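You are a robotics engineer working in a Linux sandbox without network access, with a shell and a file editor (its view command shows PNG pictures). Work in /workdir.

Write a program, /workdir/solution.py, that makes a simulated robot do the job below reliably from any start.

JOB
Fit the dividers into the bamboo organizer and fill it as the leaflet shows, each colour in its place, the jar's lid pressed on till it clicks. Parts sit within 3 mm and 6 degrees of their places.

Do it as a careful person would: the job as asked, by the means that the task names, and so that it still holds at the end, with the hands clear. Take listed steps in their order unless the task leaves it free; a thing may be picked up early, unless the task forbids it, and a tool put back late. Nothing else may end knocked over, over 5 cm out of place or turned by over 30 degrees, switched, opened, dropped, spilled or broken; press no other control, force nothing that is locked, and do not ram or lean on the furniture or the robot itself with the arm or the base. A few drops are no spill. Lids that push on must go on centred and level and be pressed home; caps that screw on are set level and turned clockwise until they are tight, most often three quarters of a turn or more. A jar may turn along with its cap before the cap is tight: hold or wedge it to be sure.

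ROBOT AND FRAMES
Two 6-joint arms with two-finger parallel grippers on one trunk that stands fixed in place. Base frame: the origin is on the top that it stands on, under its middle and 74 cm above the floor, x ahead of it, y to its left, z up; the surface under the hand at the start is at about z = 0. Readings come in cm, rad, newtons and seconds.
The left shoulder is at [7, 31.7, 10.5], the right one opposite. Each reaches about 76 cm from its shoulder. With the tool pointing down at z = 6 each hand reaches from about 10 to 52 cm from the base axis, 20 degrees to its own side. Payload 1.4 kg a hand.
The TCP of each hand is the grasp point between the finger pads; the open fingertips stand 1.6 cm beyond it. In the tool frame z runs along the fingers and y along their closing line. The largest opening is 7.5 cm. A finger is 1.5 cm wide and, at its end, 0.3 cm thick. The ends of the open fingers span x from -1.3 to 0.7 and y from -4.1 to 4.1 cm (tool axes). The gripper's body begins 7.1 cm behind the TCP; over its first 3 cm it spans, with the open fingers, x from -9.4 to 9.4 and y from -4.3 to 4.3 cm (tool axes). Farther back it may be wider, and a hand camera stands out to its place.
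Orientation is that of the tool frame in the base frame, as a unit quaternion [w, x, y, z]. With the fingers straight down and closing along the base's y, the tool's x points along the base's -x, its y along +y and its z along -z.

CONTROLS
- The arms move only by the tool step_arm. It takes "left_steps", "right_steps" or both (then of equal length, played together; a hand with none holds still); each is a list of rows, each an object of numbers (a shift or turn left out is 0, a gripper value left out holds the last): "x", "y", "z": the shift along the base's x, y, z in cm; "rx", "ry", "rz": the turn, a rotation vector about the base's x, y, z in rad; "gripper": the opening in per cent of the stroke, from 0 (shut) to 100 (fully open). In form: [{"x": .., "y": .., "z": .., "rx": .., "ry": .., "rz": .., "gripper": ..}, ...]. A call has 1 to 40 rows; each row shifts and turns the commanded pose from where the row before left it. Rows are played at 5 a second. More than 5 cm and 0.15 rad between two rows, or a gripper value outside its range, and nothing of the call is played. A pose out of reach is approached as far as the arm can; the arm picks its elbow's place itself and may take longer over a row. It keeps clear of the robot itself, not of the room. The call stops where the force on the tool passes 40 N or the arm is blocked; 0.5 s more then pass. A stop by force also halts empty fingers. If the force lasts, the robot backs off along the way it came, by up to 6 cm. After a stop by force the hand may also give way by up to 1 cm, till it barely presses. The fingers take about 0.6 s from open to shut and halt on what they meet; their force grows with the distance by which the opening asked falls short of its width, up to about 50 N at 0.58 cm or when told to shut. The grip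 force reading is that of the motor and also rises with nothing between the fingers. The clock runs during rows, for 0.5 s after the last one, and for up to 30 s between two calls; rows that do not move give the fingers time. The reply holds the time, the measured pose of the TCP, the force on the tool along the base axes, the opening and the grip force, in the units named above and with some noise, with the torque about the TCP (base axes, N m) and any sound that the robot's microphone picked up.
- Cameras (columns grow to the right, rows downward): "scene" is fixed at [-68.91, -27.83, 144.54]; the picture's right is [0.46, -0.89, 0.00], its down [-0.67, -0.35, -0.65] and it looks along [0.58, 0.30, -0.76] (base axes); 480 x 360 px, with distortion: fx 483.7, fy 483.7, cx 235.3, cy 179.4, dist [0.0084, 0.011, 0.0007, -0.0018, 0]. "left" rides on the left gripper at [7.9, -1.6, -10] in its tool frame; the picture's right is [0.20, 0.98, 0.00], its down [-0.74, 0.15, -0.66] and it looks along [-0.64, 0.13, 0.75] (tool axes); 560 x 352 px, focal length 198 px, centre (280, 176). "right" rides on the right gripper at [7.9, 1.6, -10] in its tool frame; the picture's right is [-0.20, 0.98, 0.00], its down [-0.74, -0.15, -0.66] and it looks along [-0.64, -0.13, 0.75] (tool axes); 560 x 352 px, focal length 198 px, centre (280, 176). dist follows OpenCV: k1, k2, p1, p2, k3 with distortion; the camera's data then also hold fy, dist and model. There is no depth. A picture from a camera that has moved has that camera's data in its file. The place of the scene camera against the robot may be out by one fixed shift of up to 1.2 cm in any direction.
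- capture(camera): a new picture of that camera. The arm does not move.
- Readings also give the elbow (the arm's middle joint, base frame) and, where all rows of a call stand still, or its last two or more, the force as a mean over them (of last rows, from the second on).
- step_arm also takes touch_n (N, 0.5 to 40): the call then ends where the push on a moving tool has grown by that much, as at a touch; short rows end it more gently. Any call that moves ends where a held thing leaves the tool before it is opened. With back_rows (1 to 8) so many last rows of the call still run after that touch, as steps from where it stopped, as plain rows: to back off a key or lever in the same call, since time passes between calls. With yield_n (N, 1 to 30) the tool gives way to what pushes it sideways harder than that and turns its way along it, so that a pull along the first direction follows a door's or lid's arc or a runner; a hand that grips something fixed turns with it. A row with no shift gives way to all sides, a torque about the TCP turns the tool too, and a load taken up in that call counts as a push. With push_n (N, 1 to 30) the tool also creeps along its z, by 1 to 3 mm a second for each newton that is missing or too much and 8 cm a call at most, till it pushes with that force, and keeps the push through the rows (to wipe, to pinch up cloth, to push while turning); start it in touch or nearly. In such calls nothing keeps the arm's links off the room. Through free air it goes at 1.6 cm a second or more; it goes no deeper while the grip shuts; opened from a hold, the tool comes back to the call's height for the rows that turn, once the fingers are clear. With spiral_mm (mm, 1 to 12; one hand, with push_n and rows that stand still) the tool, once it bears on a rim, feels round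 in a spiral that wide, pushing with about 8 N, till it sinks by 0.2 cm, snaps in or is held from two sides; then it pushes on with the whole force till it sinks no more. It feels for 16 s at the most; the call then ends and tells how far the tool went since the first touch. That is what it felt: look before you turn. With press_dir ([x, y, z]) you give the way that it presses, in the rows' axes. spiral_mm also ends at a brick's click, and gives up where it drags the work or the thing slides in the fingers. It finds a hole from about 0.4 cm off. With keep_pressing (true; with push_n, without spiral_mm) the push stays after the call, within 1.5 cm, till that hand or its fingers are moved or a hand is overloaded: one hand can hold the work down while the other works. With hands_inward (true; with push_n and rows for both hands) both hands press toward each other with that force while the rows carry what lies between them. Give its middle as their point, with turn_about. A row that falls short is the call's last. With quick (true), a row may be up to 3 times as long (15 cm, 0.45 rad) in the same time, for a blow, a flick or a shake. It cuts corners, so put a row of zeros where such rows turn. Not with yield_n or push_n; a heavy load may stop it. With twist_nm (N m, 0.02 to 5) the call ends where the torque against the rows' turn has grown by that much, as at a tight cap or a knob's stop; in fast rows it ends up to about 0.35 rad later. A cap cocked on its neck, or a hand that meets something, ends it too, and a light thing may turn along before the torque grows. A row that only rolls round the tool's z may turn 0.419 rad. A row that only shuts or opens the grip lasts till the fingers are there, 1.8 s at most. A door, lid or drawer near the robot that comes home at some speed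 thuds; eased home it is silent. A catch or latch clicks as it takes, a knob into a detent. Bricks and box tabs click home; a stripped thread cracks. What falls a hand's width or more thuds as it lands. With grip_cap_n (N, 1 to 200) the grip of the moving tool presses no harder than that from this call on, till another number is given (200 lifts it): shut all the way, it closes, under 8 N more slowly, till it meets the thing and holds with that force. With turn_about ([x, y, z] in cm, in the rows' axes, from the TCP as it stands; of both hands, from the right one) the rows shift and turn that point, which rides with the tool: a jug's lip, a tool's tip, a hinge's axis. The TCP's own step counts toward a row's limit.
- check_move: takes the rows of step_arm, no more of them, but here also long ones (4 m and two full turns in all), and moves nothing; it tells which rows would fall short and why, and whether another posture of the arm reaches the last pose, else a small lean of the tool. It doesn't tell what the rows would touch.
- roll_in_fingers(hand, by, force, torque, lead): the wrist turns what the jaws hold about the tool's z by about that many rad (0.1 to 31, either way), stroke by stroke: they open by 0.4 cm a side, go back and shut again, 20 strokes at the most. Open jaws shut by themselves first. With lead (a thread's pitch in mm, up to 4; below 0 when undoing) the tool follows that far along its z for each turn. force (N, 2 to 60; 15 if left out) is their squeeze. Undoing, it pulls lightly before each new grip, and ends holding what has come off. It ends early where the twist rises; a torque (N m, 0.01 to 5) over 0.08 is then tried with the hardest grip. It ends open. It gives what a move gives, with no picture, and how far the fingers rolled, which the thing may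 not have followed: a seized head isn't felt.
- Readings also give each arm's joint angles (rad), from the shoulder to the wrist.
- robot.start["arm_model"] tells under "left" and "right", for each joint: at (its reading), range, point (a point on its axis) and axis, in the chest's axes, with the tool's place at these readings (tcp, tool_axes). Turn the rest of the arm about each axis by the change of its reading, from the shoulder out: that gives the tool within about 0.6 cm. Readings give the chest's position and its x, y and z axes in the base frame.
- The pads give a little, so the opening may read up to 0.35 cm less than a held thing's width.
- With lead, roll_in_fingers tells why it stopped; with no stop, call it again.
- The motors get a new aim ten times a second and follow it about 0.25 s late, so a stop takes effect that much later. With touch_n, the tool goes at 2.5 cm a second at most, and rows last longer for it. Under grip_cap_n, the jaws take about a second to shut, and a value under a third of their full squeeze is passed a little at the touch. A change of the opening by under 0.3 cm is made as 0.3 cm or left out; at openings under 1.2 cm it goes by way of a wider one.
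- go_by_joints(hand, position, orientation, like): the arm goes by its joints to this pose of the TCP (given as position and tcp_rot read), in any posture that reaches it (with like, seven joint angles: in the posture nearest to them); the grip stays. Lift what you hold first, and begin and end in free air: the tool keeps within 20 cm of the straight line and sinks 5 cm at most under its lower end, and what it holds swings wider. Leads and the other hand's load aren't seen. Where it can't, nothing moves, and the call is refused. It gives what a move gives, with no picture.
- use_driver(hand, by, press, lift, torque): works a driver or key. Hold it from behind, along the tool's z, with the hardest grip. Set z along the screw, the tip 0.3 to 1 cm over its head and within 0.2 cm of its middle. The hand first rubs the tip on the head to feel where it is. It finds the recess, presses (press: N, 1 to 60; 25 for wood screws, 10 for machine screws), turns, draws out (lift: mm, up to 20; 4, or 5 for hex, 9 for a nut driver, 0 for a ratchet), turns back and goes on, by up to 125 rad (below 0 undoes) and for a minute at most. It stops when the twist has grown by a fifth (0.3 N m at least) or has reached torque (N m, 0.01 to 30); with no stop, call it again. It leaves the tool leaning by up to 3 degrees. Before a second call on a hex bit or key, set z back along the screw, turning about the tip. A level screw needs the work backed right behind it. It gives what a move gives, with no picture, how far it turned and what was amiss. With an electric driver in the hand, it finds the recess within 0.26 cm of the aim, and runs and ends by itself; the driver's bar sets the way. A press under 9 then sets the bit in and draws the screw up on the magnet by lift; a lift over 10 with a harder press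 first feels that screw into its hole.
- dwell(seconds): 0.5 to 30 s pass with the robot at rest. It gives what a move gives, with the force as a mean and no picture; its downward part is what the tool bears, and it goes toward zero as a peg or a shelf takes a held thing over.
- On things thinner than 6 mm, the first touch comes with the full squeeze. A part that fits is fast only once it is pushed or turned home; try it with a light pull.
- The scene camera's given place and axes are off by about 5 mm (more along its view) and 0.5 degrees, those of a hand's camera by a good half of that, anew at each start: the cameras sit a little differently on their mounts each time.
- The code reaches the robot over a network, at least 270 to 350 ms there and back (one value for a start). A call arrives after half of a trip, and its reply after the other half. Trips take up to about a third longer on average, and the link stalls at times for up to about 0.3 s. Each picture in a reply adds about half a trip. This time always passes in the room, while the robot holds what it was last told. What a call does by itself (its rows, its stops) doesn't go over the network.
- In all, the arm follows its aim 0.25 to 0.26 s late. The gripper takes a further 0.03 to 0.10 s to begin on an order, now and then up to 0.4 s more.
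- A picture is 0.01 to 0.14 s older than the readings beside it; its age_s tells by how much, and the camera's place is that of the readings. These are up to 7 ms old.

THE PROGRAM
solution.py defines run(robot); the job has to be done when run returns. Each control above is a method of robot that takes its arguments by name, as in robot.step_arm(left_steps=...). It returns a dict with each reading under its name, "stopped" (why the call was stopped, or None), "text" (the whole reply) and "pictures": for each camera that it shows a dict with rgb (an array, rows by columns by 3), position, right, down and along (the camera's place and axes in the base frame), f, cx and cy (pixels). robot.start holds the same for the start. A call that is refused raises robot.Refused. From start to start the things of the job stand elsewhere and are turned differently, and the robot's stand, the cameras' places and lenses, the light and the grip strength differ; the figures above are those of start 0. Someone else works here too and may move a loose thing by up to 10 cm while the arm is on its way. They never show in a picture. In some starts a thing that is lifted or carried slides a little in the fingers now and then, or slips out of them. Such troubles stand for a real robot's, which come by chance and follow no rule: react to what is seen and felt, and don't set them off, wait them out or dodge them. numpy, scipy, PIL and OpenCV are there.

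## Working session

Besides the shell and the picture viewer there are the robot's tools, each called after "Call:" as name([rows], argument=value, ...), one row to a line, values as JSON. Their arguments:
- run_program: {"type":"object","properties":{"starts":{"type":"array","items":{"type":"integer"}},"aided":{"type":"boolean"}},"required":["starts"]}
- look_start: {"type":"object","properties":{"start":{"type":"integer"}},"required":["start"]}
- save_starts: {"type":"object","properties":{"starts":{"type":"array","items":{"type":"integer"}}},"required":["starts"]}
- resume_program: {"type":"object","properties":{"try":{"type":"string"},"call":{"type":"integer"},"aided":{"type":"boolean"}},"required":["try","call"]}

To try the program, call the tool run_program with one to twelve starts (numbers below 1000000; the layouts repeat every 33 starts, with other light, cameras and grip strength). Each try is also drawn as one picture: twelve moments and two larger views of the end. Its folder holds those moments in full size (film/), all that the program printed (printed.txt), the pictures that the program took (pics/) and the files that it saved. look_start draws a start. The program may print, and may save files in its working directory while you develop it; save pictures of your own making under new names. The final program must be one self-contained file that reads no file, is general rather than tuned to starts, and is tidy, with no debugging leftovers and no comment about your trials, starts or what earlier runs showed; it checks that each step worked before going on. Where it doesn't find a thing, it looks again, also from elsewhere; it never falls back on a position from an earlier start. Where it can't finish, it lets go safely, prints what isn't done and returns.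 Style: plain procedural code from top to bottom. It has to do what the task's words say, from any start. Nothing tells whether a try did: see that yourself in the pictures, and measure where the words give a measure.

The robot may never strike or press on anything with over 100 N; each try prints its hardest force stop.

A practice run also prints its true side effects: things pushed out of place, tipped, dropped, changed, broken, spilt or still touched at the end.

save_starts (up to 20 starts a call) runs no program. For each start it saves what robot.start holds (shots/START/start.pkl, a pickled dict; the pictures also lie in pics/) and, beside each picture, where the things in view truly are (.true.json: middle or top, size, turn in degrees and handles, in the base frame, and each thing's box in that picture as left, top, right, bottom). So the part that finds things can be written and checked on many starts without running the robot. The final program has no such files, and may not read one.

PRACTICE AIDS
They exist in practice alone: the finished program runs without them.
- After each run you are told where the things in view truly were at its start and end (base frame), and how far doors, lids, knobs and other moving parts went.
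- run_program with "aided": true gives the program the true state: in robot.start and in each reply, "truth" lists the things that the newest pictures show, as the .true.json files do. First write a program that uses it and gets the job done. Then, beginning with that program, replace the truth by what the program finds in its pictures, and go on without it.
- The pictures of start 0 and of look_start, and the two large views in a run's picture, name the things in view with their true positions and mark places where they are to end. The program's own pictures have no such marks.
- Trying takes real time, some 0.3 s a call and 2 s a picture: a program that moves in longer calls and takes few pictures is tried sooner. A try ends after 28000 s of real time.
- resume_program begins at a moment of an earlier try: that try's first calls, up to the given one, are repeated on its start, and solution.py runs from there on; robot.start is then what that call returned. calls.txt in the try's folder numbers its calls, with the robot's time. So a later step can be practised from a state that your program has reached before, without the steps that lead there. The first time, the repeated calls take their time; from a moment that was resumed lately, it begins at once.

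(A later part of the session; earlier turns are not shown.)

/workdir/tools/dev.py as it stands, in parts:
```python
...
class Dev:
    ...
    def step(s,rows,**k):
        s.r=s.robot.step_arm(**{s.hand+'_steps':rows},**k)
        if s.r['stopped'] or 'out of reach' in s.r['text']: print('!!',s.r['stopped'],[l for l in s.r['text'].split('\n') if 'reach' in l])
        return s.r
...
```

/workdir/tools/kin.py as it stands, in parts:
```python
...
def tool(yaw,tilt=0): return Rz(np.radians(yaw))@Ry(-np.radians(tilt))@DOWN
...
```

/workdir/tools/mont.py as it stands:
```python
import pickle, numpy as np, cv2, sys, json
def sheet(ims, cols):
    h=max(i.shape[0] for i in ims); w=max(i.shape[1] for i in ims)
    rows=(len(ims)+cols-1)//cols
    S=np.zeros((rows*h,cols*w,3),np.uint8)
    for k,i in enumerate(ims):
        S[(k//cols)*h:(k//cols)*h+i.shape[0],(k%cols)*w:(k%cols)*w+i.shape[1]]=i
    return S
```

View /workdir/start0/pics/000_scene.png

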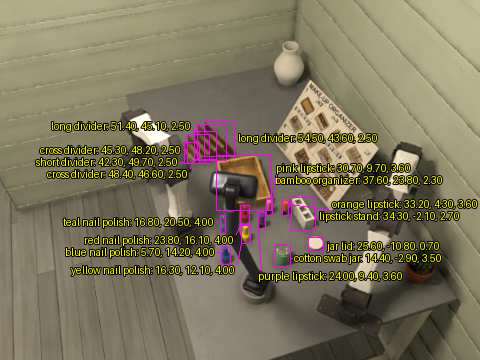

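```bash
cd /workdir && cat solution.py && ls v | head -80 && python3 -c "
import pickle,sys
sys.path.insert(0,'tools')
from mont import *
L=pickle.load(open('runs/007_start13/log.pkl','rb'))
print([l['tag'] for l in L])
ims=[l['pic']['rgb'][...,::-1] for l in L[1:] if l['pic']['rgb'].shape[1]==560]
cv2.imwrite('v/a.png',sheet(ims[::2][:12],3))
print(L[1]['truth'])
print(L[1]['pic'].keys())
"
```

```text
import sys; sys.path.insert(0,'/workdir/tools')
from dev import *
def run(robot):
    D=Dev(robot); rng=np.random.default_rng(1)
    D.log.append(dict(tag='start',start=robot.start))
    T={t['name']:t for t in robot.start['truth']}
    o=np.array(T['bamboo organizer']['centre'][:2]); k=np.array(T['cross divider']['centre'][:2]); b=np.array([6,30.])
    def pol(r,az,z,dy,tilt,tag):
        p=np.r_[b+r*np.array([np.cos(np.radians(az)),np.sin(np.radians(az))]),z]
        for t in range(tilt,46,5):
            R=tool(az+dy,t)
            if D.arm.ik(p,R,D.q(),0.04)[1]<0.02:
                D.go(p,R,say=False,v=3.5,w=0.14); D.snap(tag); return
        print('skip',tag,r,az,dy)
    p0,R0=D.pose(); az0=np.degrees(np.arctan2(p0[1]-30,p0[0]-6))
    pol(30,az0,15,-az0/2,10,'first')
    ro=np.linalg.norm(o-b); ao=np.degrees(np.arctan2(*(o-b)[::-1]))
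    rk=np.linalg.norm(k-b); ak=np.degrees(np.arctan2(*(k-b)[::-1]))
    for dr,da,z,dy,t in [(-10,0,14,0,15),(-5,-3,13,0,30),(0,3,13,-30,15),(-3,-3,13,30,25)]:
        pol(min(rk+dr,58+dr/2),ak+da,z,dy,t,'rack')
    for dr,da,z,dy,t in [(0,0,14,0,5),(-8,0,16,0,5),(0,5,13,-50,10),(0,5,13,-90,20),(-3,0,13,-20,30),(0,-5,13,40,10),(0,-5,13,80,15),(2,-5,13,60,35),(-12,0,14,0,0),(2,0,13,0,15)]:
        pol(min(ro+dr,50),ao+da,z,dy,t,'org')
    for r,az,z,dy,t in [(30,-20,15,0,10),(34,-40,14,0,10),(36,-55,14,0,15),(30,-65,14,30,10),(22,-75,14,30,0),(22,-50,16,0,10),(24,-30,13,-40,0),(24,-30,13,40,0),(20,-10,14,0,0),(33,-45,13,70,10)]:
        pol(r,az,z,dy,t,'items')
    D.snap('scene','scene')
    D.save()
a.png
b.png
s0.png
scenes0.png
scenes1.png
scenes2.png
top10.png
top11.png
top12.png
top13.png
top14.png
top19.png
top9.png
['start', 'first', 'rack', 'rack', 'rack', 'rack', 'org', 'org', 'org', 'org', 'org', 'org', 'org', 'org', 'org', 'org', 'items', 'items', 'items', 'items', 'items', 'items', 'items', 'items', 'items', 'items', 'scene']
[{'name': 'bamboo organizer', 'centre': [37.5, 24.9, 2.3], 'size': [22.0, 16.4, 4.6], 'yaw': -145.0, 'tilt': 0, 'foot_top_z': [0.0, 4.6]}, {'name': 'long divider', 'centre': [71.5, 32.5, 2.5], 'size': [20.6, 0.4, 4.0], 'yaw': -101.0, 'tilt': 0, 'foot_top_z': [0.5, 4.5]}, {'name': 'long divider', 'centre': [68.2, 33.1, 2.5], 'size': [20.6, 0.4, 4.0], 'yaw': -101.0, 'tilt': 0, 'foot_top_z': [0.5, 4.5]}, {'name': 'cross divider', 'centre': [64.8, 33.7, 2.5], 'size': [15.0, 0.4, 4.0], 'yaw': -101.0, 'tilt': 0, 'foot_top_z': [0.5, 4.5]}, {'name': 'cross divider', 'centre': [61.5, 34.4, 2.5], 'size': [15.0, 0.4, 4.0], 'yaw': -101.0, 'tilt': 0, 'foot_top_z': [0.5, 4.5]}, {'name': 'short divider', 'centre': [58.2, 35.0, 2.5], 'size': [10.2, 0.4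, 4.0], 'yaw': -101.0, 'tilt': 0, 'foot_top_z': [0.5, 4.5]}, {'name': 'teal nail polish', 'centre': [16.2, 21.3, 4.0], 'size': [3.3, 3.3, 8.0], 'yaw': -124.0, 'tilt': 0, 'foot_top_z': [0.0, 8.0]}, {'name': 'yellow nail polish', 'centre': [9.3, 10.2, 4.0], 'size': [3.3, 3.3, 8.0], 'yaw': -147.0, 'tilt': 0, 'foot_top_z': [0.0, 8.0]}, {'name': 'blue nail polish', 'centre': [16.7, 9.2, 4.0], 'size': [3.3, 3.3, 8.0], 'yaw': -152.0, 'tilt': 0, 'foot_top_z': [0.0, 8.0]}, {'name': 'lipstick stand', 'centre': [29.3, 4.0, 2.7], 'size': [10.8, 3.6, 5.4], 'yaw': -130.0, 'tilt': 0, 'foot_top_z': [0.0, 5.4]}, {'name': 'pink lipstick', 'centre': [29.4, 11.0, 3.6], 'size': [2.0, 2.0, 7.2], 'yaw': -137.0, 'tilt': 0, 'foot_top_z': [0.0, 7.2]}, {'name': 'orange lipstick', 'centre': [34.8, 2.2, 3.6], 'size': [2.0, 2.0, 7.2], 'yaw': -123.0, 'tilt': 0, 'foot_top_z': [0.0, 7.2]}, {'name': 'purple lipstick', 'centre': [12.2, 14.8, 3.6], 'size': [2.0, 2.0, 7.2], 'yaw': -100.0, 'tilt': 0, 'foot_top_z': [0.0, 7.2]}, {'name': 'cotton swab jar', 'centre': [13.3, -3.1, 3.5], 'size': [5.0, 5.0, 7.0], 'yaw': -120.0, 'tilt': 0, 'foot_top_z': [0.0, 7.0]}, {'name': 'jar lid', 'centre': [23.4, -10.3, 0.7], 'size': [5.2, 5.2, 1.4], 'yaw': -129.0, 'tilt': 0, 'foot_top_z': [0.0, 1.4]}, {'name': 'cactus', 'centre': [29.3, -44.9, 8.1], 'size': [9.0, 8.8, 16.1], 'yaw': -135.0, 'tilt': 0, 'foot_top_z': [0.0, 16.1]}]
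dict_keys(['position', 'right', 'down', 'along', 'f', 'cx', 'cy', 'age_s', 'rgb'])
```

View /workdir/v/a.png

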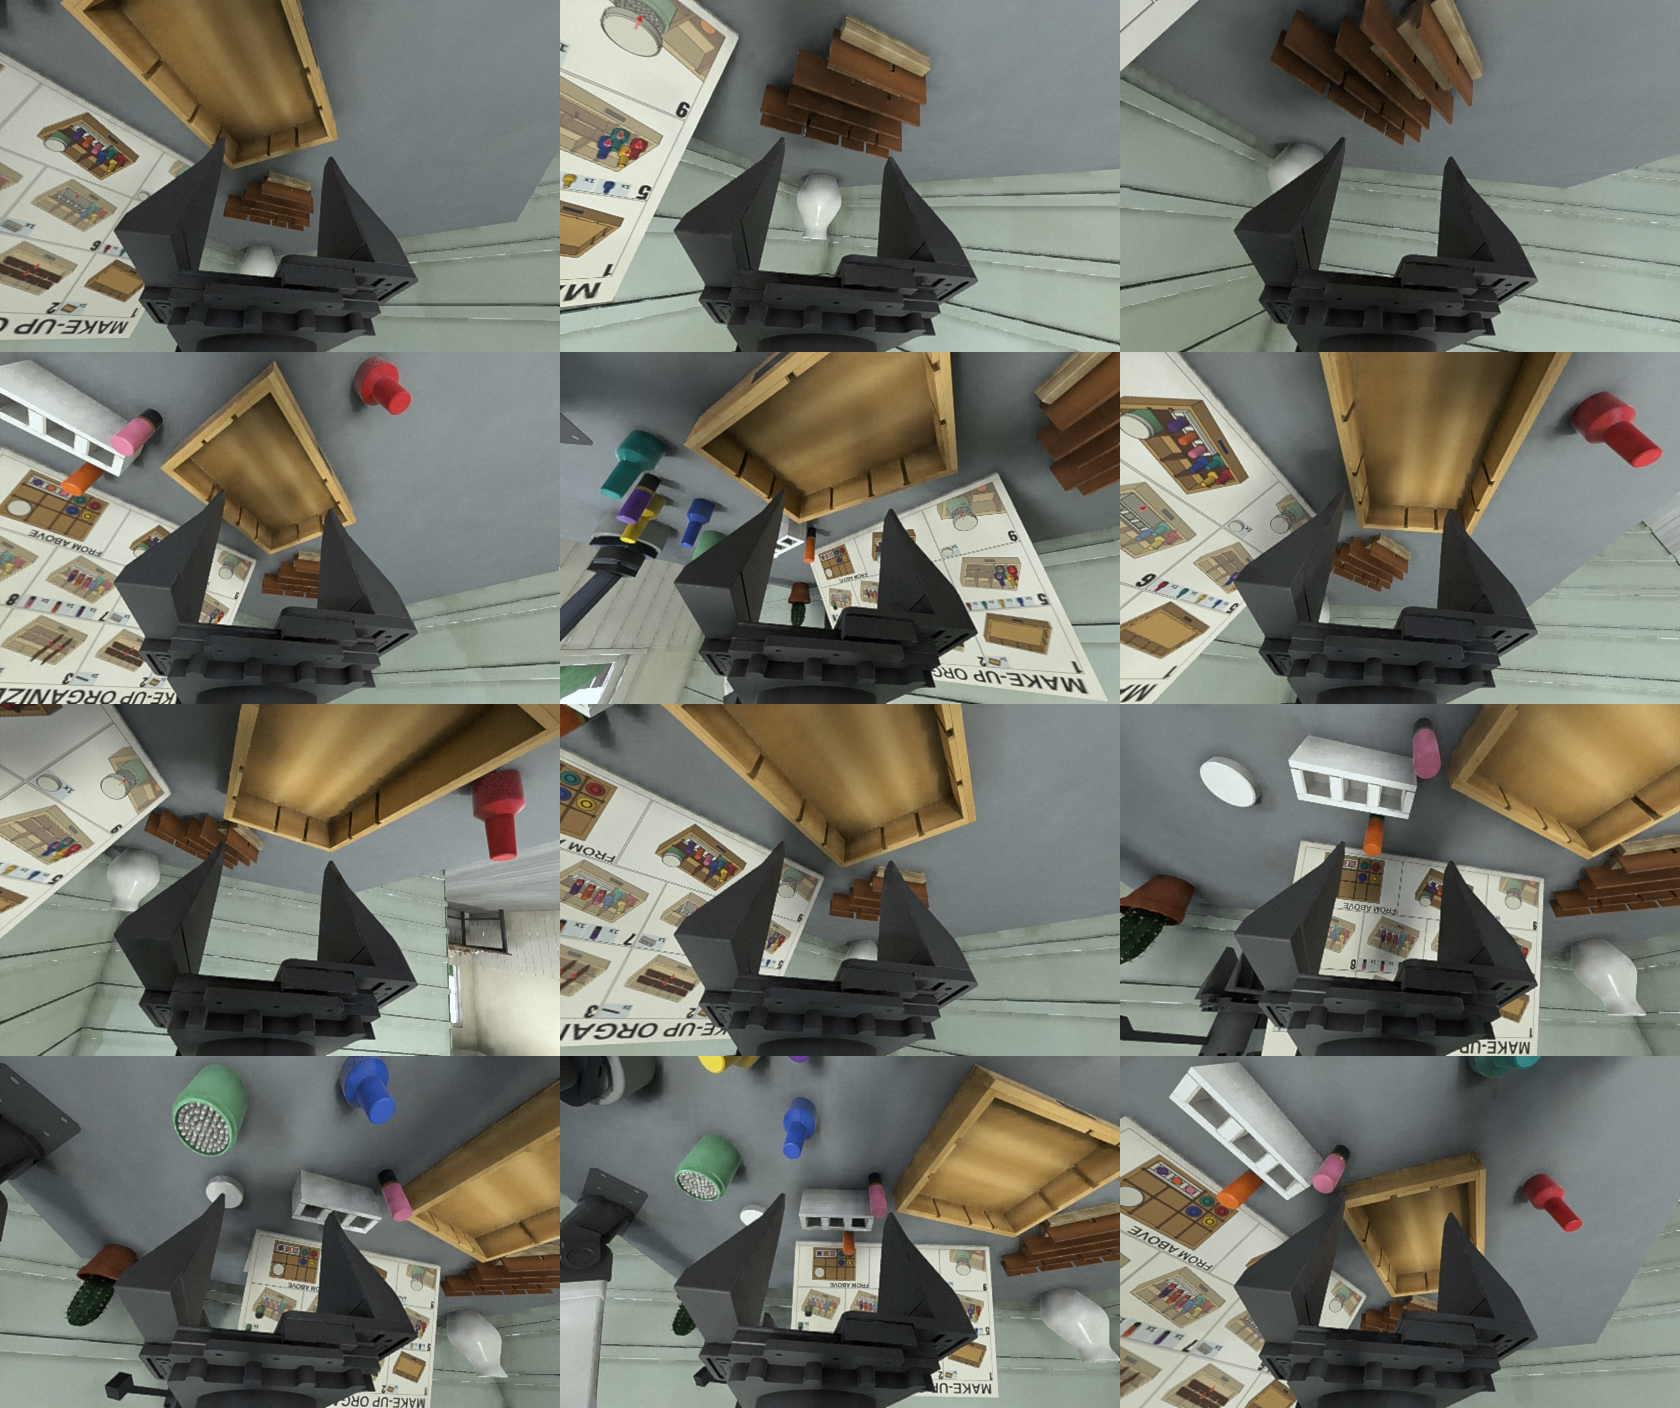

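```bash
cd /workdir && python3 -c "
import pickle,numpy as np
np.set_printoptions(precision=3,suppress=True,linewidth=150)
for n in (0,7):
    s=pickle.load(open(f'shots/{n}/start.pkl','rb'))
    for h in ('left','right'):
        m=s['arm_model'][h]
        if n==0 or h=='left':
            for k,v in m.items(): print(h,k,np.array(v).tolist())
    print(s['chest position'],s['chest axes'],[k for k in s])
    print(s['left_position'],s['left_tcp_rot'],s['left_joint angles'])
"; cat tools/colstat.py | head -40; cat tools/leaf.py | head -50
```

```text
left at [-1.0294, 0.02199, 0.0, 1.77692, 1.33919, 1.57778, -1.02486]
left range [[-2.58309, 3.01942], [-1.53589, 2.05949], [0.0, 0.0], [0.03491, 3.05433], [-1.53589, 1.53589], [0.03491, 3.10669], [-2.05949, 2.05949]]
left point [[6.0, 30.0, -4.09], [7.03, 31.71, 0.0], [7.03, 31.71, 0.0], [7.33, 32.21, 26.4], [20.33, 53.83, 26.7], [22.37, 57.23, 19.31], [20.32, 53.87, 15.77]]
left axis [[0.0, 0.0, -1.0], [-0.857, 0.5153, 0.0], [0.0, 0.0, 0.0], [-0.857, 0.5153, 0.0], [-0.857, 0.5153, 0.0], [0.5153, 0.857, 0.0034], [0.0042, -0.0064, 1.0]]
left slides [False, False, False, False, False, False, False]
left tcp [15.87, 53.94, 2.69]
left tool_axes [[-1.0, -0.0046, 0.0042], [-0.0046, 1.0, 0.0065], [-0.0042, 0.0064, -1.0]]
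right at [0.00314, 0.43145, 0.0, 1.27287, 1.42908, 1.56172, 0.00803]
right range [[-2.58309, 3.01942], [-1.53589, 2.05949], [0.0, 0.0], [0.03491, 3.05433], [-1.53589, 1.53589], [0.03491, 3.10669], [-2.05949, 2.05949]]
right point [[6.0, -30.0, -4.09], [8.0, -29.99, 0.0], [8.0, -29.99, 0.0], [19.04, -29.96, 23.98], [44.12, -29.87, 26.67], [48.13, -29.86, 19.3], [44.21, -29.84, 15.74]]
right axis [[0.0, 0.0, 1.0], [-0.0032, 1.0, 0.0], [0.0, 0.0, 0.0], [-0.0032, 1.0, 0.0], [-0.0032, 1.0, 0.0], [-1.0, -0.0032, -0.0082], [0.0081, 0.0092, -0.9999]]
right slides [False, False, False, False, False, False, False]
right tcp [39.92, -29.7, 2.61]
right tool_axes [[-1.0, 0.0048, -0.0081], [0.0047, 0.9999, 0.0092], [0.0081, 0.0092, -0.9999]]
[0.01, 0.01, 10.51] [[1.0, 0.0, 0.0], [0.0, 1.0, 0.0], [0.0, 0.0, 1.0]] ['stopped', 'text', 't', 'left_position', 'left_tcp_rot', 'left_contact_force', 'left_torque', 'left_opening', 'left_gripper_force', 'left_joint angles', 'left_elbow', 'right_position', 'right_tcp_rot', 'right_contact_force', 'right_torque', 'right_opening', 'right_gripper_force', 'right_joint angles', 'right_elbow', 'chest position', 'chest axes', 'pictures', 'arm_model']
[15.86, 53.92, 13.18] [-0.002, -0.003, 1.0, 0.004] [-1.03, 0.023, 0.0, 1.777, 1.339, 1.578, -1.025]
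left at [-1.02992, 0.02199, 0.0, 1.81008, 1.30865, 1.5783, -1.0266]
left range [[-2.58309, 3.01942], [-1.53589, 2.05949], [0.0, 0.0], [0.03491, 3.05433], [-1.53589, 1.53589], [0.03491, 3.10669], [-2.05949, 2.05949]]
left point [[6.0, 30.0, -4.09], [7.03, 31.71, 0.0], [7.03, 31.71, 0.0], [7.33, 32.21, 26.4], [20.32, 53.83, 25.86], [22.35, 57.22, 18.47], [20.3, 53.85, 14.93]]
left axis [[0.0, 0.0, -1.0], [-0.8573, 0.5149, 0.0], [0.0, 0.0, 0.0], [-0.8573, 0.5149, 0.0], [-0.8573, 0.5149, 0.0], [0.5149, 0.8573, 0.0009], [0.0059, -0.0046, 1.0]]
left slides [False, False, False, False, False, False, False]
left tcp [15.82, 53.9, 1.86]
left tool_axes [[-1.0, -0.0034, 0.0059], [-0.0033, 1.0, 0.0046], [-0.0059, 0.0046, -1.0]]
[-0.0, 0.01, 10.5] [[1.0, 0.0, 0.0], [0.0, 1.0, 0.0], [0.0, 0.0, 1.0]] ['stopped', 'text', 't', 'left_position', 'left_tcp_rot', 'left_contact_force', 'left_torque', 'left_opening', 'left_gripper_force', 'left_joint angles', 'left_elbow', 'right_position', 'right_tcp_rot', 'right_contact_force', 'right_torque', 'right_opening', 'right_gripper_force', 'right_joint angles', 'right_elbow', 'chest position', 'chest axes', 'pictures', 'arm_model']
[15.84, 53.9, 12.37] [-0.003, -0.002, 1.0, 0.003] [-1.03, 0.023, 0.0, 1.81, 1.309, 1.578, -1.026]
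import sys; sys.path.insert(0,'/workdir/tools')
from mont import *
import matplotlib
import sys; sys.path.insert(0,'/workdir/tools')
from mont import *
def sc(s): return pickle.load(open(f'/workdir/shots/{s}/start.pkl','rb'))['pictures']['scene']
p=sc(0)
def proj(p,X):
    d=X-p['position']; z=d@p['along']
    return np.stack([p['cx']+p['f']*(d@p['right'])/z,p['cy']+p['f']*(d@p['down'])/z],-1)
def corners(x,y,a):
    f=np.array([np.cos(a),np.sin(a),0]); r=np.array([f[1],-f[0],0]); c=np.array([x,y,0])
    return np.array([c-21*r+f*14+[0,0,26.5],c+21*r+f*14+[0,0,26.5],c+21*r,c-21*r])
W,H=420,300
def rect(p,par,k=1):
    Hm=cv2.getPerspectiveTransform(np.float32([[0,0],[W*k,0],[W*k,H*k],[0,H*k]]),np.float32(proj(p,corners(*par))))
    return cv2.warpPerspective(p['rgb'],Hm,(int(W*k),int(H*k)),flags=cv2.INTER_CUBIC|cv2.WARP_INVERSE_MAP)
ref=rect(p,(55.8,7.66,np.radians(-34.5)),0.2).astype(float)
from scipy.optimize import minimize
out=[]
for s in range(33):
    p=sc(s); t=json.load(open(f'/workdir/shots/{s}/pics/000_scene.true.json'))['things'][0]
    a0=np.radians(-45 if t['centre'][1]>15 else -90)
    ps=dict(p); ps['rgb']=cv2.GaussianBlur(p['rgb'],(0,0),1.5)
    def sco(par):
        im=rect(ps,par,0.2).astype(float)
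        m=im.sum(2)>0
        if m.mean()<0.5: return 0
        return -np.corrcoef(im[m].sum(1),ref[m].sum(1))[0,1]
    c0=np.array(t['centre'][:2])+22*np.array([np.cos(a0),np.sin(a0)])
    best=sorted((sco((c0[0]+dx,c0[1]+dy,a0+da)),(c0[0]+dx,c0[1]+dy,a0+da)) for dx in range(-12,13,2) for dy in range(-12,13,2) for da in np.radians(range(-20,21,5)))[:3]
    r=min((minimize(sco,b[1],method='Nelder-Mead',options=dict(initial_simplex=np.array(b[1])+np.array([[0,0,0],[1,0,0],[0,1,0],[0,0,.05]]))) for b in best),key=lambda r:r.fun)
    print(s,r.x[:2].round(1),np.degrees(r.x[2]).round(0),round(r.fun,2))
    im=rect(p,r.x,2)[380:600,230:840,::-1].copy(); im=np.clip(im*(230/np.percentile(im,90)),0,255).astype(np.uint8)
    im=cv2.resize(im,None,fx=0.75,fy=0.75)
    cv2.putText(im,str(s),(5,20),0,0.7,(0,0,255),2); out.append(im)
cv2.imwrite('/workdir/v/a.png',sheet(out,4))
```

```bash
cd /workdir && python3 -c "
import pickle,sys
sys.path.insert(0,'tools')
from mont import *
ims=[]
for n,i,(x0,y0) in [(13,18,(140,0)),(13,16,(60,0)),(13,12,(330,0)),(21,22,(150,0)),(35,17,(150,0)),(4,20,(150,0))]:
    L=pickle.load(open(f'runs/007_start{n}/log.pkl','rb'))
    im=L[i]['pic']['rgb'][y0:y0+150,x0:x0+230,::-1]
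    ims.append(cv2.resize(im,None,fx=3,fy=3,interpolation=cv2.INTER_CUBIC))
cv2.imwrite('v/a.png',sheet(ims,2))
"
```

```text
(no output)
```

View /workdir/v/a.png

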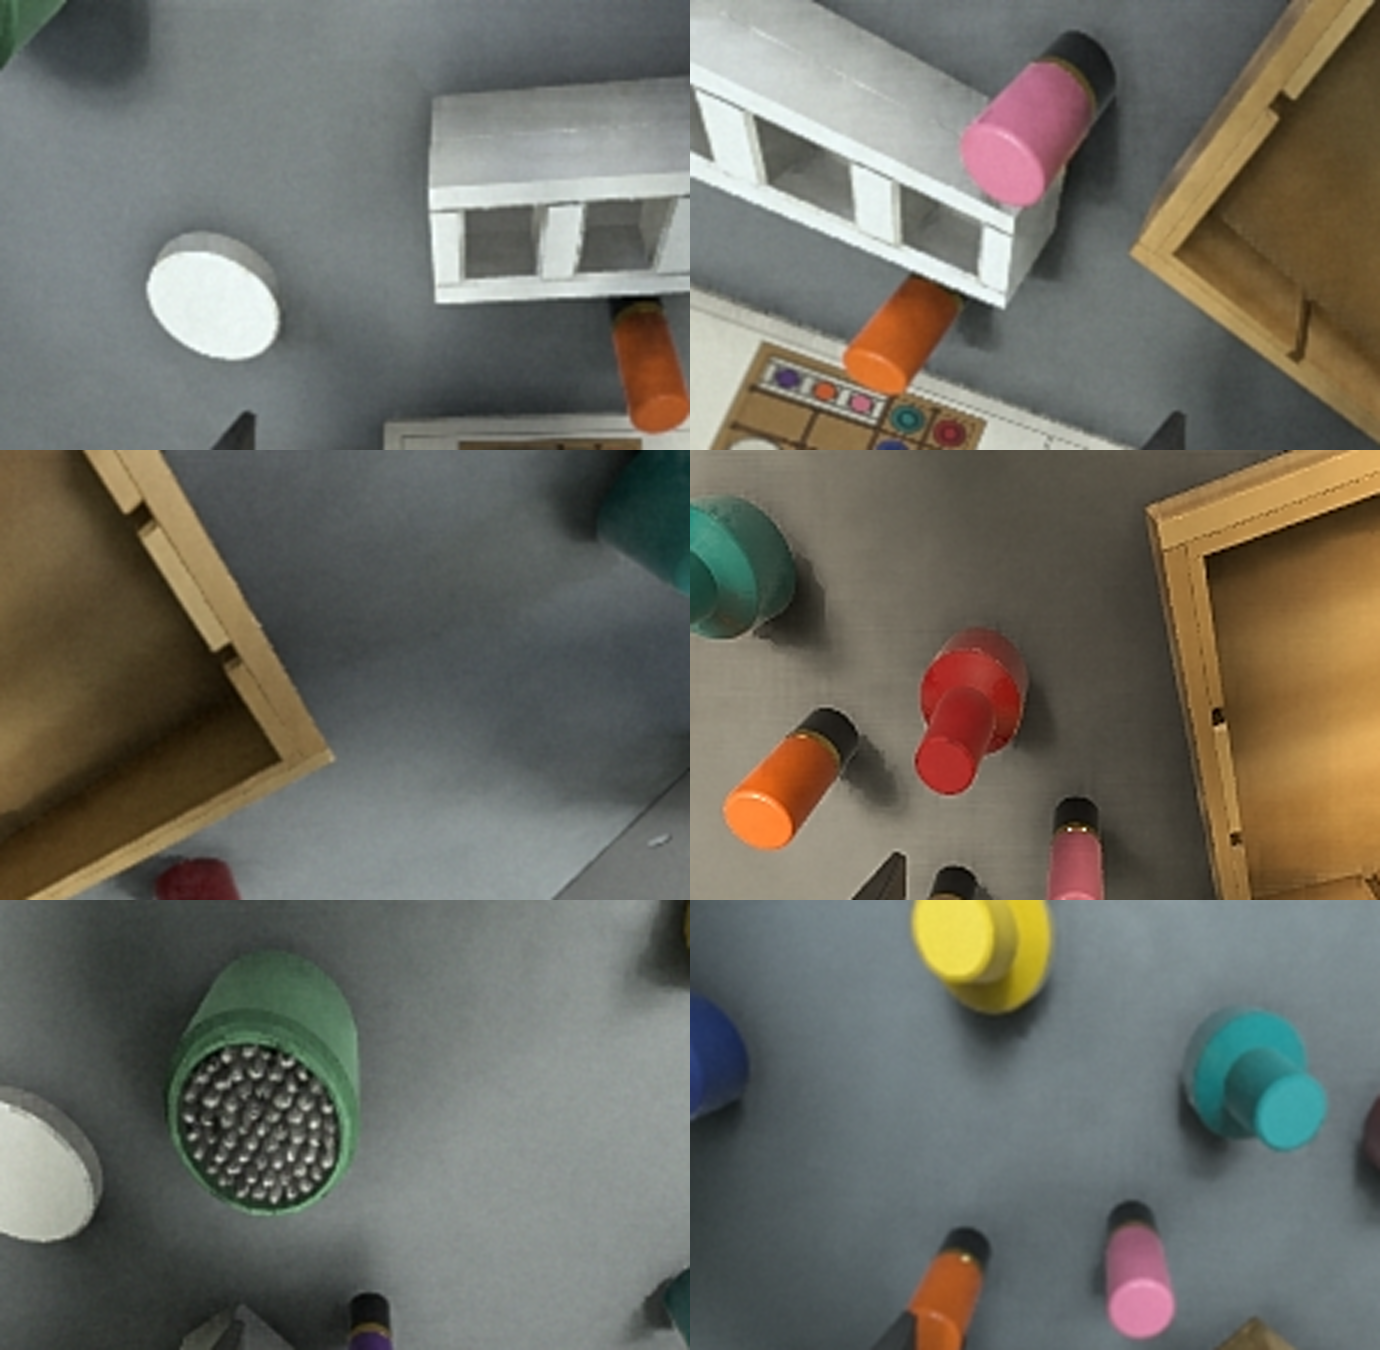

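```bash
mkdir -p /workdir/src && cd /workdir && cat > src/a_math.py <<'EOF'
"""Fit the dividers into the bamboo organizer and fill it as the leaflet shows.

The left arm does the work. Its hand camera measures the things, the held part and the
arm's own error by fitting shape models to the pictures, and one Kalman filter keeps all
of these estimates. Lengths are in cm, angles in rad, and poses are 4 x 4 matrices.
"""
from types import SimpleNamespace

import cv2
import numpy as np
from scipy.spatial import ConvexHull
from scipy.spatial.transform import Rotation

DEG = np.pi / 180
S = SimpleNamespace()


# ---------------------------------------------------------------- poses

def pose(x=0.0, y=0.0, z=0.0, yaw=0.0, pitch=0.0, roll=0.0):
    """Pose from a place and turns about z, y and x. Arrays give a stack of poses."""
    x, y, z, yaw, pitch, roll = np.broadcast_arrays(x, y, z, yaw, pitch, roll)
    ca, sa, cb, sb, cc, sc = (f(a) for a in (yaw, pitch, roll) for f in (np.cos, np.sin))
    zero = np.zeros(x.shape)
    rows = [ca * cb, ca * sb * sc - sa * cc, ca * sb * cc + sa * sc, x,
            sa * cb, sa * sb * sc + ca * cc, sa * sb * cc - ca * sc, y,
            -sb, cb * sc, cb * cc, z, zero, zero, zero, zero + 1]
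    return np.stack(rows, -1).reshape(x.shape + (4, 4))


def tool_pose(x, y, z, heading, tilt):
    """Tool pointing down, its fingertips swung out along the heading by the tilt."""
    return pose(x, y, z, heading, np.pi - tilt)


def inverse(T):
    return np.linalg.inv(T)


def carry(T, points):
    """Points given in the frame T, expressed in the frame that T is given in."""
    return points @ np.swapaxes(T[..., :3, :3], -1, -2) + T[..., None, :3, 3]


def from_twist(twist):
    T = np.eye(4)
    T[:3, :3] = cv2.Rodrigues(np.array(twist[3:], float))[0]
    T[:3, 3] = twist[:3]
    return T


def to_twist(T):
    return np.r_[T[:3, 3], Rotation.from_matrix(T[:3, :3]).as_rotvec()]


def adjoint(T):
    """Matrix that takes a twist from the frame T to the frame that T is given in."""
    R = T[:3, :3]
    return np.block([[R, np.cross(T[:3, 3], R.T).T], [np.zeros((3, 3)), R]])


def difference(start, goal):
    """Shift and turn, both along the base axes, that lead from one pose to another."""
    turn = Rotation.from_matrix(goal[:3, :3] @ start[:3, :3].T).as_rotvec()
    return np.r_[goal[:3, 3] - start[:3, 3], turn]


def shifted(T, step):
    """The pose after a shift and a turn along the base axes."""
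    moved = from_twist(step) @ T
    moved[:3, 3] = T[:3, 3] + step[:3]
    return moved


def raised(T, height):
    return pose(z=height) @ T


def yaw_of(T):
    return np.arctan2(T[..., 1, 0], T[..., 0, 0])


def wrap(angle):
    return (angle + np.pi) % (2 * np.pi) - np.pi


def norm(vectors):
    return np.linalg.norm(vectors, axis=-1)


def unit(vectors):
    return vectors / (norm(vectors)[..., None] + 1e-12)


def combinations(*choices):
    """Every combination of the choices, as one flat array for each of them."""
    return [grid.ravel() for grid in np.meshgrid(*choices, indexing='ij')]


# ---------------------------------------------------------------- the left arm

ARM_BASE = np.array([6.0, 30.0])
SHOULDER_OUT, SHOULDER_UP = 2.0, 10.5
UPPER_ARM, FOREARM, WRIST_LINK, ELBOW_BEND = 26.4, 25.22, 7.37, 0.2404
WRIST_IN_TOOL = np.array([-4.4, 0.0, -16.66, 1.0])
JOINT_RANGE = np.array([[-2.58, 3.01], [-1.53, 2.05], [0.45, 3.05],
                        [-1.535, 1.535], [0.04, 3.1], [-2.059, 2.059]])


def links_of(joints):
    """Frames on the six joints and of the tool, for one or many sets of joint angles."""
    q = np.moveaxis(joints, -1, 0)
    base = pose(*ARM_BASE, SHOULDER_UP, -q[0])
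    shoulder = base @ pose(SHOULDER_OUT, pitch=q[1])
    elbow = shoulder @ pose(z=UPPER_ARM, pitch=q[2] - ELBOW_BEND)
    bend = elbow @ pose(z=FOREARM, pitch=q[3] + ELBOW_BEND)
    wrist = bend @ pose(z=WRIST_LINK, roll=np.pi / 2 - q[4])
    roll = wrist @ pose(yaw=-q[5])
    return base, shoulder, elbow, bend, wrist, roll, roll @ pose(*-WRIST_IN_TOOL[:3])


def joints_for(tools):
    """Joint angles for tool poses, and how far they stay inside the joints' ranges."""
    wrist = tools @ WRIST_IN_TOOL
    out = wrist[..., :2] - ARM_BASE
    azimuth = np.arctan2(out[..., 1], out[..., 0])
    M = pose(yaw=-azimuth) @ tools
    pitch = np.arctan2(M[..., 0, 2], M[..., 2, 2]) % (2 * np.pi)
    r = norm(out) - SHOULDER_OUT - WRIST_LINK * np.sin(pitch)
    z = wrist[..., 2] - SHOULDER_UP - WRIST_LINK * np.cos(pitch)
    cosine = (r * r + z * z - UPPER_ARM ** 2 - FOREARM ** 2) / (2 * UPPER_ARM * FOREARM)
    fold = np.arccos(np.clip(cosine, -1, 1))
    lift = np.arctan2(r, z) - np.arctan2(FOREARM * np.sin(fold), UPPER_ARM + FOREARM * np.cos(fold))
    joints = np.stack([-azimuth, lift, fold + ELBOW_BEND, pitch - lift - fold - ELBOW_BEND,
                       np.pi / 2 + np.arcsin(np.clip(M[..., 1, 2], -1, 1)),
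                       -np.arctan2(M[..., 1, 0], M[..., 1, 1])], -1)
    room = np.minimum(joints - JOINT_RANGE[:, 0], JOINT_RANGE[:, 1] - joints).min(-1)
    return joints, np.where(cosine > 0.978, np.minimum(room, 0.978 - cosine), room)


def joint_screws(joints):
    """The twist in the base frame that a turn of each joint gives the tool."""
    columns = (5, 4, 4, 4, 3, 5)
    return np.array([adjoint(link)[:, k] for link, k in zip(links_of(joints), columns)]).T
EOF
cat > src/b_shapes.py <<'EOF'


# ---------------------------------------------------------------- shapes

def solid(corners, colour):
    """A convex solid with its faces, and its edges as two ends and two face normals."""
    corners = np.array(corners, float)
    hull = ConvexHull(corners)
    normals = hull.equations[:, :3]
    edges = [[*corners[np.delete(triangle, k)], normals[face], normals[other]]
             for face, triangle in enumerate(hull.simplices)
             for k, other in enumerate(hull.neighbors[face])
             if other > face and normals[face] @ normals[other] < 0.9999]
    return dict(corners=corners, planes=np.unique(hull.equations.round(6), axis=0),
                edges=np.array(edges), colour=colour)


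def box(xs, ys, zs, colour):
    return solid([(x, y, z) for x in xs for y in ys for z in zs], colour)


def drum(profile, colour):
    """A round solid from pairs of radius and height."""
    angles = np.arange(24) * 15 * DEG
    return solid([(1.005 * r * np.cos(a), 1.005 * r * np.sin(a), z)
                  for r, z in profile for a in angles], colour)


def between(low, high, cuts, width):
    """The stretches from low to high that cuts of this width leave."""
    ends = [low, *(cut + side * width / 2 for cut in sorted(cuts) for side in (-1, 1)), high]
    return list(zip(ends[::2], ends[1::2]))


def shape(parts):
    """Convex solids joined into one shape."""
    most = max(len(part['planes']) for part in parts)
    corners = np.vstack([part['corners'] for part in parts])
    low, high = corners.min(0), corners.max(0)
    return SimpleNamespace(
        planes=np.array([np.resize(part['planes'], (most, 4)) for part in parts]),
        colours=np.array([COLOUR_NAMES.index(part['colour']) for part in parts]),
        edges=np.vstack([part['edges'] for part in parts]),
        corners=corners, middle=(low + high) / 2, half=(high - low) / 2)


def organizer_shape():
    parts = [box((-10.4, 10.4), (-7.6, 7.6), (0, FLOOR), 'bamboo')]
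    for side in (-1, 1):
        parts.append(box((-11, 11), (7.6 * side, 8.2 * side), (0, RIM), 'bamboo'))
        parts.append(box((10.4 * side, 11 * side), (-7.6, 7.6), (0, RIM), 'bamboo'))
        for xs in between(-10.4, 10.4, GROOVES_X if side > 0 else GROOVES_X[:2], GROOVE):
            parts.append(box(xs, (7.2 * side, 7.6 * side), (FLOOR, RIM), 'bamboo'))
        for ys in between(-7.2, 7.2, GROOVES_Y, GROOVE):
            parts.append(box((10 * side, 10.4 * side), ys, (FLOOR, RIM), 'bamboo'))
    return shape(parts)


def divider_shape(length, notches, notched_on_top):
    whole, cut = ((0, 2), (2, 4)) if notched_on_top else ((2, 4), (0, 2))
    parts = [box((-length / 2, length / 2), (-0.2, 0.2), whole, 'brown')]
    parts += [box(xs, (-0.2, 0.2), cut, 'brown')
              for xs in between(-length / 2, length / 2, notches, NOTCH)]
    return shape(parts)


def rack_shape():
    return shape([box((-4.5, 4.5), (-8.2, 8.2), (0, SLOT_FLOOR), 'pale')] +
                 [box((-4.5, 4.5), ys, (SLOT_FLOOR, 1.7), 'pale')
                  for ys in between(-8.2, 8.2, SLOTS.values(), GROOVE)])


def stand_shape():
    return shape([box((-5.4, 5.4), (-1.8, 1.8), (0, HOLE_FLOOR), 'white')] +
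                 [box((-5.4, 5.4), (side * HOLE / 2, side * 1.8), (HOLE_FLOOR, 5.4), 'white')
                  for side in (-1, 1)] +
                 [box(xs, (-HOLE / 2, HOLE / 2), (HOLE_FLOOR, 5.4), 'white')
                  for xs in between(-5.4, 5.4, (-HOLE_PITCH, 0, HOLE_PITCH), HOLE)])


def polish_shape(colour):
    return shape([drum([(1.65, 0), (1.65, 3.3), (0.85, 4.2)], colour),
                  drum([(0.85, 4.2), (0.8, 8)], colour)])


def lipstick_shape(colour):
    return shape([drum([(1, 0), (1, 2.3)], 'black'), drum([(1, 2.3), (1, 7.2)], colour)])


def finger_shape(side):
    """A finger, with its pad in the plane y = 0."""
    rings = [[(x, side * y, z) for x in xs for y in (0, thick)] for z, xs, thick in
             [(1.6, (-0.1, 0.7), 0.3), (-0.9, (-1.6, 0.7), 1.1), (-6.3, (-7.5, 0.9), 2.7)]]
    return shape([solid(rings[0] + rings[1], 'black'), solid(rings[1] + rings[2], 'black')])


COLOUR_NAMES = ['table', 'white', 'black', 'bamboo', 'pale', 'brown', 'red', 'teal', 'yellow',
                'blue', 'pink', 'orange', 'purple', 'green']
FLOOR, RIM, GROOVE, NOTCH, SLOT_FLOOR = 0.6, 4.6, 0.55, 0.55, 0.5
GROOVES_X, GROOVES_Y = (-5.8, -1.4, 4.4), (-3.0, 1.4)
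HOLE, HOLE_PITCH, HOLE_FLOOR = 2.4, 3.4, 2.6
SLOTS = {'first long divider': 3.4, 'second long divider': 6.8, 'first cross divider': -3.4,
         'second cross divider': 0.0, 'short divider': -6.8}
DIVIDERS = list(SLOTS)
POLISHES = [colour + ' polish' for colour in ('red', 'teal', 'yellow', 'blue')]
LIPSTICKS = [colour + ' lipstick' for colour in ('pink', 'orange', 'purple')]

SHAPES = {
    'organizer': organizer_shape(),
    'rack': rack_shape(),
    **{name: divider_shape(20.6, GROOVES_X, True) for name in DIVIDERS[:2]},
    **{name: divider_shape(15.0, GROOVES_Y, False) for name in DIVIDERS[2:4]},
    'short divider': divider_shape(10.2, [-1.0], False),
    **{name: polish_shape(name.split()[0]) for name in POLISHES},
    **{name: lipstick_shape(name.split()[0]) for name in LIPSTICKS},
    'stand': stand_shape(),
    'jar': shape([drum([(2.5, 0), (2.5, 6.0)], 'green'), drum([(2.3, 6.0), (2.3, 7)], 'green')]),
    'lid': shape([drum([(2.6, 0), (2.6, 1.4)], 'white')]),
    'leaflet': shape([solid([(x, y, z) for y in (-21, 21)
                             for x, z in ((0, 0), (14, 26.5), (19.3, 0))], 'white')]),
    'finger -': finger_shape(-1),
    'finger +': finger_shape(1),
}
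EOF
cat > build.py <<'EOF'
import glob,sys
src=''.join(open(f).read() for f in sorted(glob.glob('/workdir/src/*.py')))
open('/workdir/main.py','w').write(src)
EOF
python3 build.py && cat > tools/t1.py <<'EOF'
import sys,pickle; sys.path.insert(0,'/workdir')
from main import *
np.set_printoptions(precision=3,suppress=True,linewidth=150)
E=[]
for n in (1,4,13,19,21,35):
    L=pickle.load(open(f'/workdir/runs/007_start{n}/log.pkl','rb'))
    for l in L[1:-1]:
        r=l['r']; q=np.delete(r['left_joint angles'],2)
        T=np.eye(4); T[:3,:3]=Rotation.from_quat(np.roll(r['left_tcp_rot'],-1)).as_matrix(); T[:3,3]=r['left_position']
        p=l['pic']; C=np.eye(4); C[:3,:3]=np.array([p['right'],p['down'],p['along']]).T; C[:3,3]=p['position']
        E.append(np.r_[to_twist(inverse(links_of(q)[-1])@T),joints_for(T)[0]-q, to_twist(inverse(T)@C)])
    e=np.array(E[-20:]); print(n,e.mean(0)[12:],e.std(0)[12:])
E=np.array(E); print(E.mean(0),E.std(0))
EOF
python3 tools/t1.py
```

```text
1 [ 7.932 -1.679 -9.975 -0.599 -0.488  1.305] [0.043 0.048 0.023 0.001 0.001 0.001]
4 [ 7.898 -1.713 -9.98  -0.599 -0.488  1.304] [0.077 0.033 0.048 0.004 0.003 0.002]
13 [ 7.94  -1.584 -9.971 -0.6   -0.488  1.305] [0.045 0.047 0.019 0.001 0.001 0.001]
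19 [ 7.835 -1.553 -9.941 -0.601 -0.489  1.301] [0.146 0.03  0.115 0.006 0.008 0.003]
21 [ 7.944 -1.59  -9.965 -0.6   -0.489  1.304] [0.049 0.05  0.026 0.001 0.001 0.001]
35 [ 7.784 -1.656 -9.906 -0.602 -0.488  1.302] [0.06  0.07  0.11  0.003 0.003 0.002]
[-0.002 -0.001  0.003  0.     0.     0.    -0.     0.    -0.001  0.    -0.    -0.     7.89  -1.623 -9.961 -0.6   -0.488  1.304] [0.026 0.026 0.025 0.001 0.001 0.001 0.001 0.002 0.003 0.002 0.001 0.001 0.095 0.078 0.071 0.003 0.003 0.002]
```

```bash
cd /workdir && cat > tools/t1.py <<'EOF'
import sys,pickle; sys.path.insert(0,'/workdir')
from main import *
np.set_printoptions(precision=4,suppress=True,linewidth=150)
E=[]
for n in range(33):
    r=pickle.load(open(f'/workdir/shots/{n}/start.pkl','rb'))
    T=np.eye(4); T[:3,:3]=Rotation.from_quat(np.roll(r['left_tcp_rot'],-1)).as_matrix(); T[:3,3]=r['left_position']
    p=r['pictures']['left']; C=np.eye(4); C[:3,:3]=np.array([p['right'],p['down'],p['along']]).T; C[:3,3]=p['position']
    E.append(np.r_[to_twist(inverse(T)@C),p['f'],p['cx'],p['cy']])
E=np.array(E); print(E.mean(0),E.std(0)); print({k:v for k,v in p.items() if k!='rgb'})
L=pickle.load(open(f'/workdir/runs/007_start19/log.pkl','rb'))
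for l in L[1:12]:
    r=l['r']
    T=np.eye(4); T[:3,:3]=Rotation.from_quat(np.roll(r['left_tcp_rot'],-1)).as_matrix(); T[:3,3]=r['left_position']
    p=l['pic']; C=np.eye(4); C[:3,:3]=np.array([p['right'],p['down'],p['along']]).T; C[:3,3]=p['position']
    T2=C@inverse(from_twist(E.mean(0)[:6]))
    print(difference(T,T2),joints_for(T2)[0]-np.delete(r['left_joint angles'],2),p['age_s'])
EOF
python3 tools/t1.py
```

```text
[  7.8746  -1.5983  -9.9542  -0.5996  -0.4882   1.3044 197.5    280.     176.    ] [0.0742 0.0719 0.0213 0.0011 0.0013 0.0011 0.     0.     0.    ]
{'position': array([ 8.09, 52.3 , 23.24]), 'right': array([-0.2072,  0.9782,  0.0106]), 'down': array([0.741 , 0.1499, 0.6546]), 'along': array([ 0.6388,  0.1436, -0.7559]), 'f': 197.5, 'cx': 280.0, 'cy': 176.0, 'age_s': 0.081}
[ 0.026   0.0659  0.0187 -0.0006  0.0006  0.0022] [-0.0014  0.0017 -0.0004  0.0016  0.0003  0.0008] 0.031
[-0.0641  0.0928 -0.0417  0.      0.0047  0.0029] [-0.0013  0.0037 -0.006   0.0089  0.0004  0.0011] 0.04
[-0.0044  0.0898  0.0072 -0.0012  0.0006 -0.0001] [-0.0008  0.0003  0.0003 -0.0001  0.0008  0.0004] 0.034
[-0.0453  0.0979 -0.2845  0.0008  0.008   0.0026] [-0.0023  0.0096 -0.0091  0.0074 -0.0008  0.0003] 0.023
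[ 0.1599  0.0013  0.3874 -0.0039 -0.0121  0.0017] [-0.0005 -0.0056 -0.0006 -0.006  -0.0007  0.0022] 0.021
[ 0.0109  0.0784 -0.0028  0.0006  0.0019  0.0005] [-0.0026  0.0001 -0.0016  0.0025 -0.0007 -0.001 ] 0.038
[ 0.0073  0.0985 -0.0271  0.0012  0.0019  0.0028] [-0.002  -0.001   0.0018 -0.0008  0.0002  0.0005] 0.022
[ 0.0238  0.1554 -0.0459 -0.0002  0.0014  0.0026] [-0.0041  0.0014 -0.0009  0.0037 -0.0012 -0.002 ] 0.039
[ 0.0182  0.0672 -0.0106 -0.0006  0.002  -0.0006] [-0.0008 -0.0003  0.0017  0.0013 -0.0008 -0.0002] 0.022
[ 0.06    0.0407  0.0859 -0.0013  0.0002  0.0039] [-0.0007  0.002  -0.0055  0.0025 -0.0007  0.0011] 0.04
[ 0.0201  0.0548  0.002  -0.0008  0.0011  0.0025] [-0.0012  0.0003  0.0006  0.0003 -0.0011  0.0011] 0.021
```

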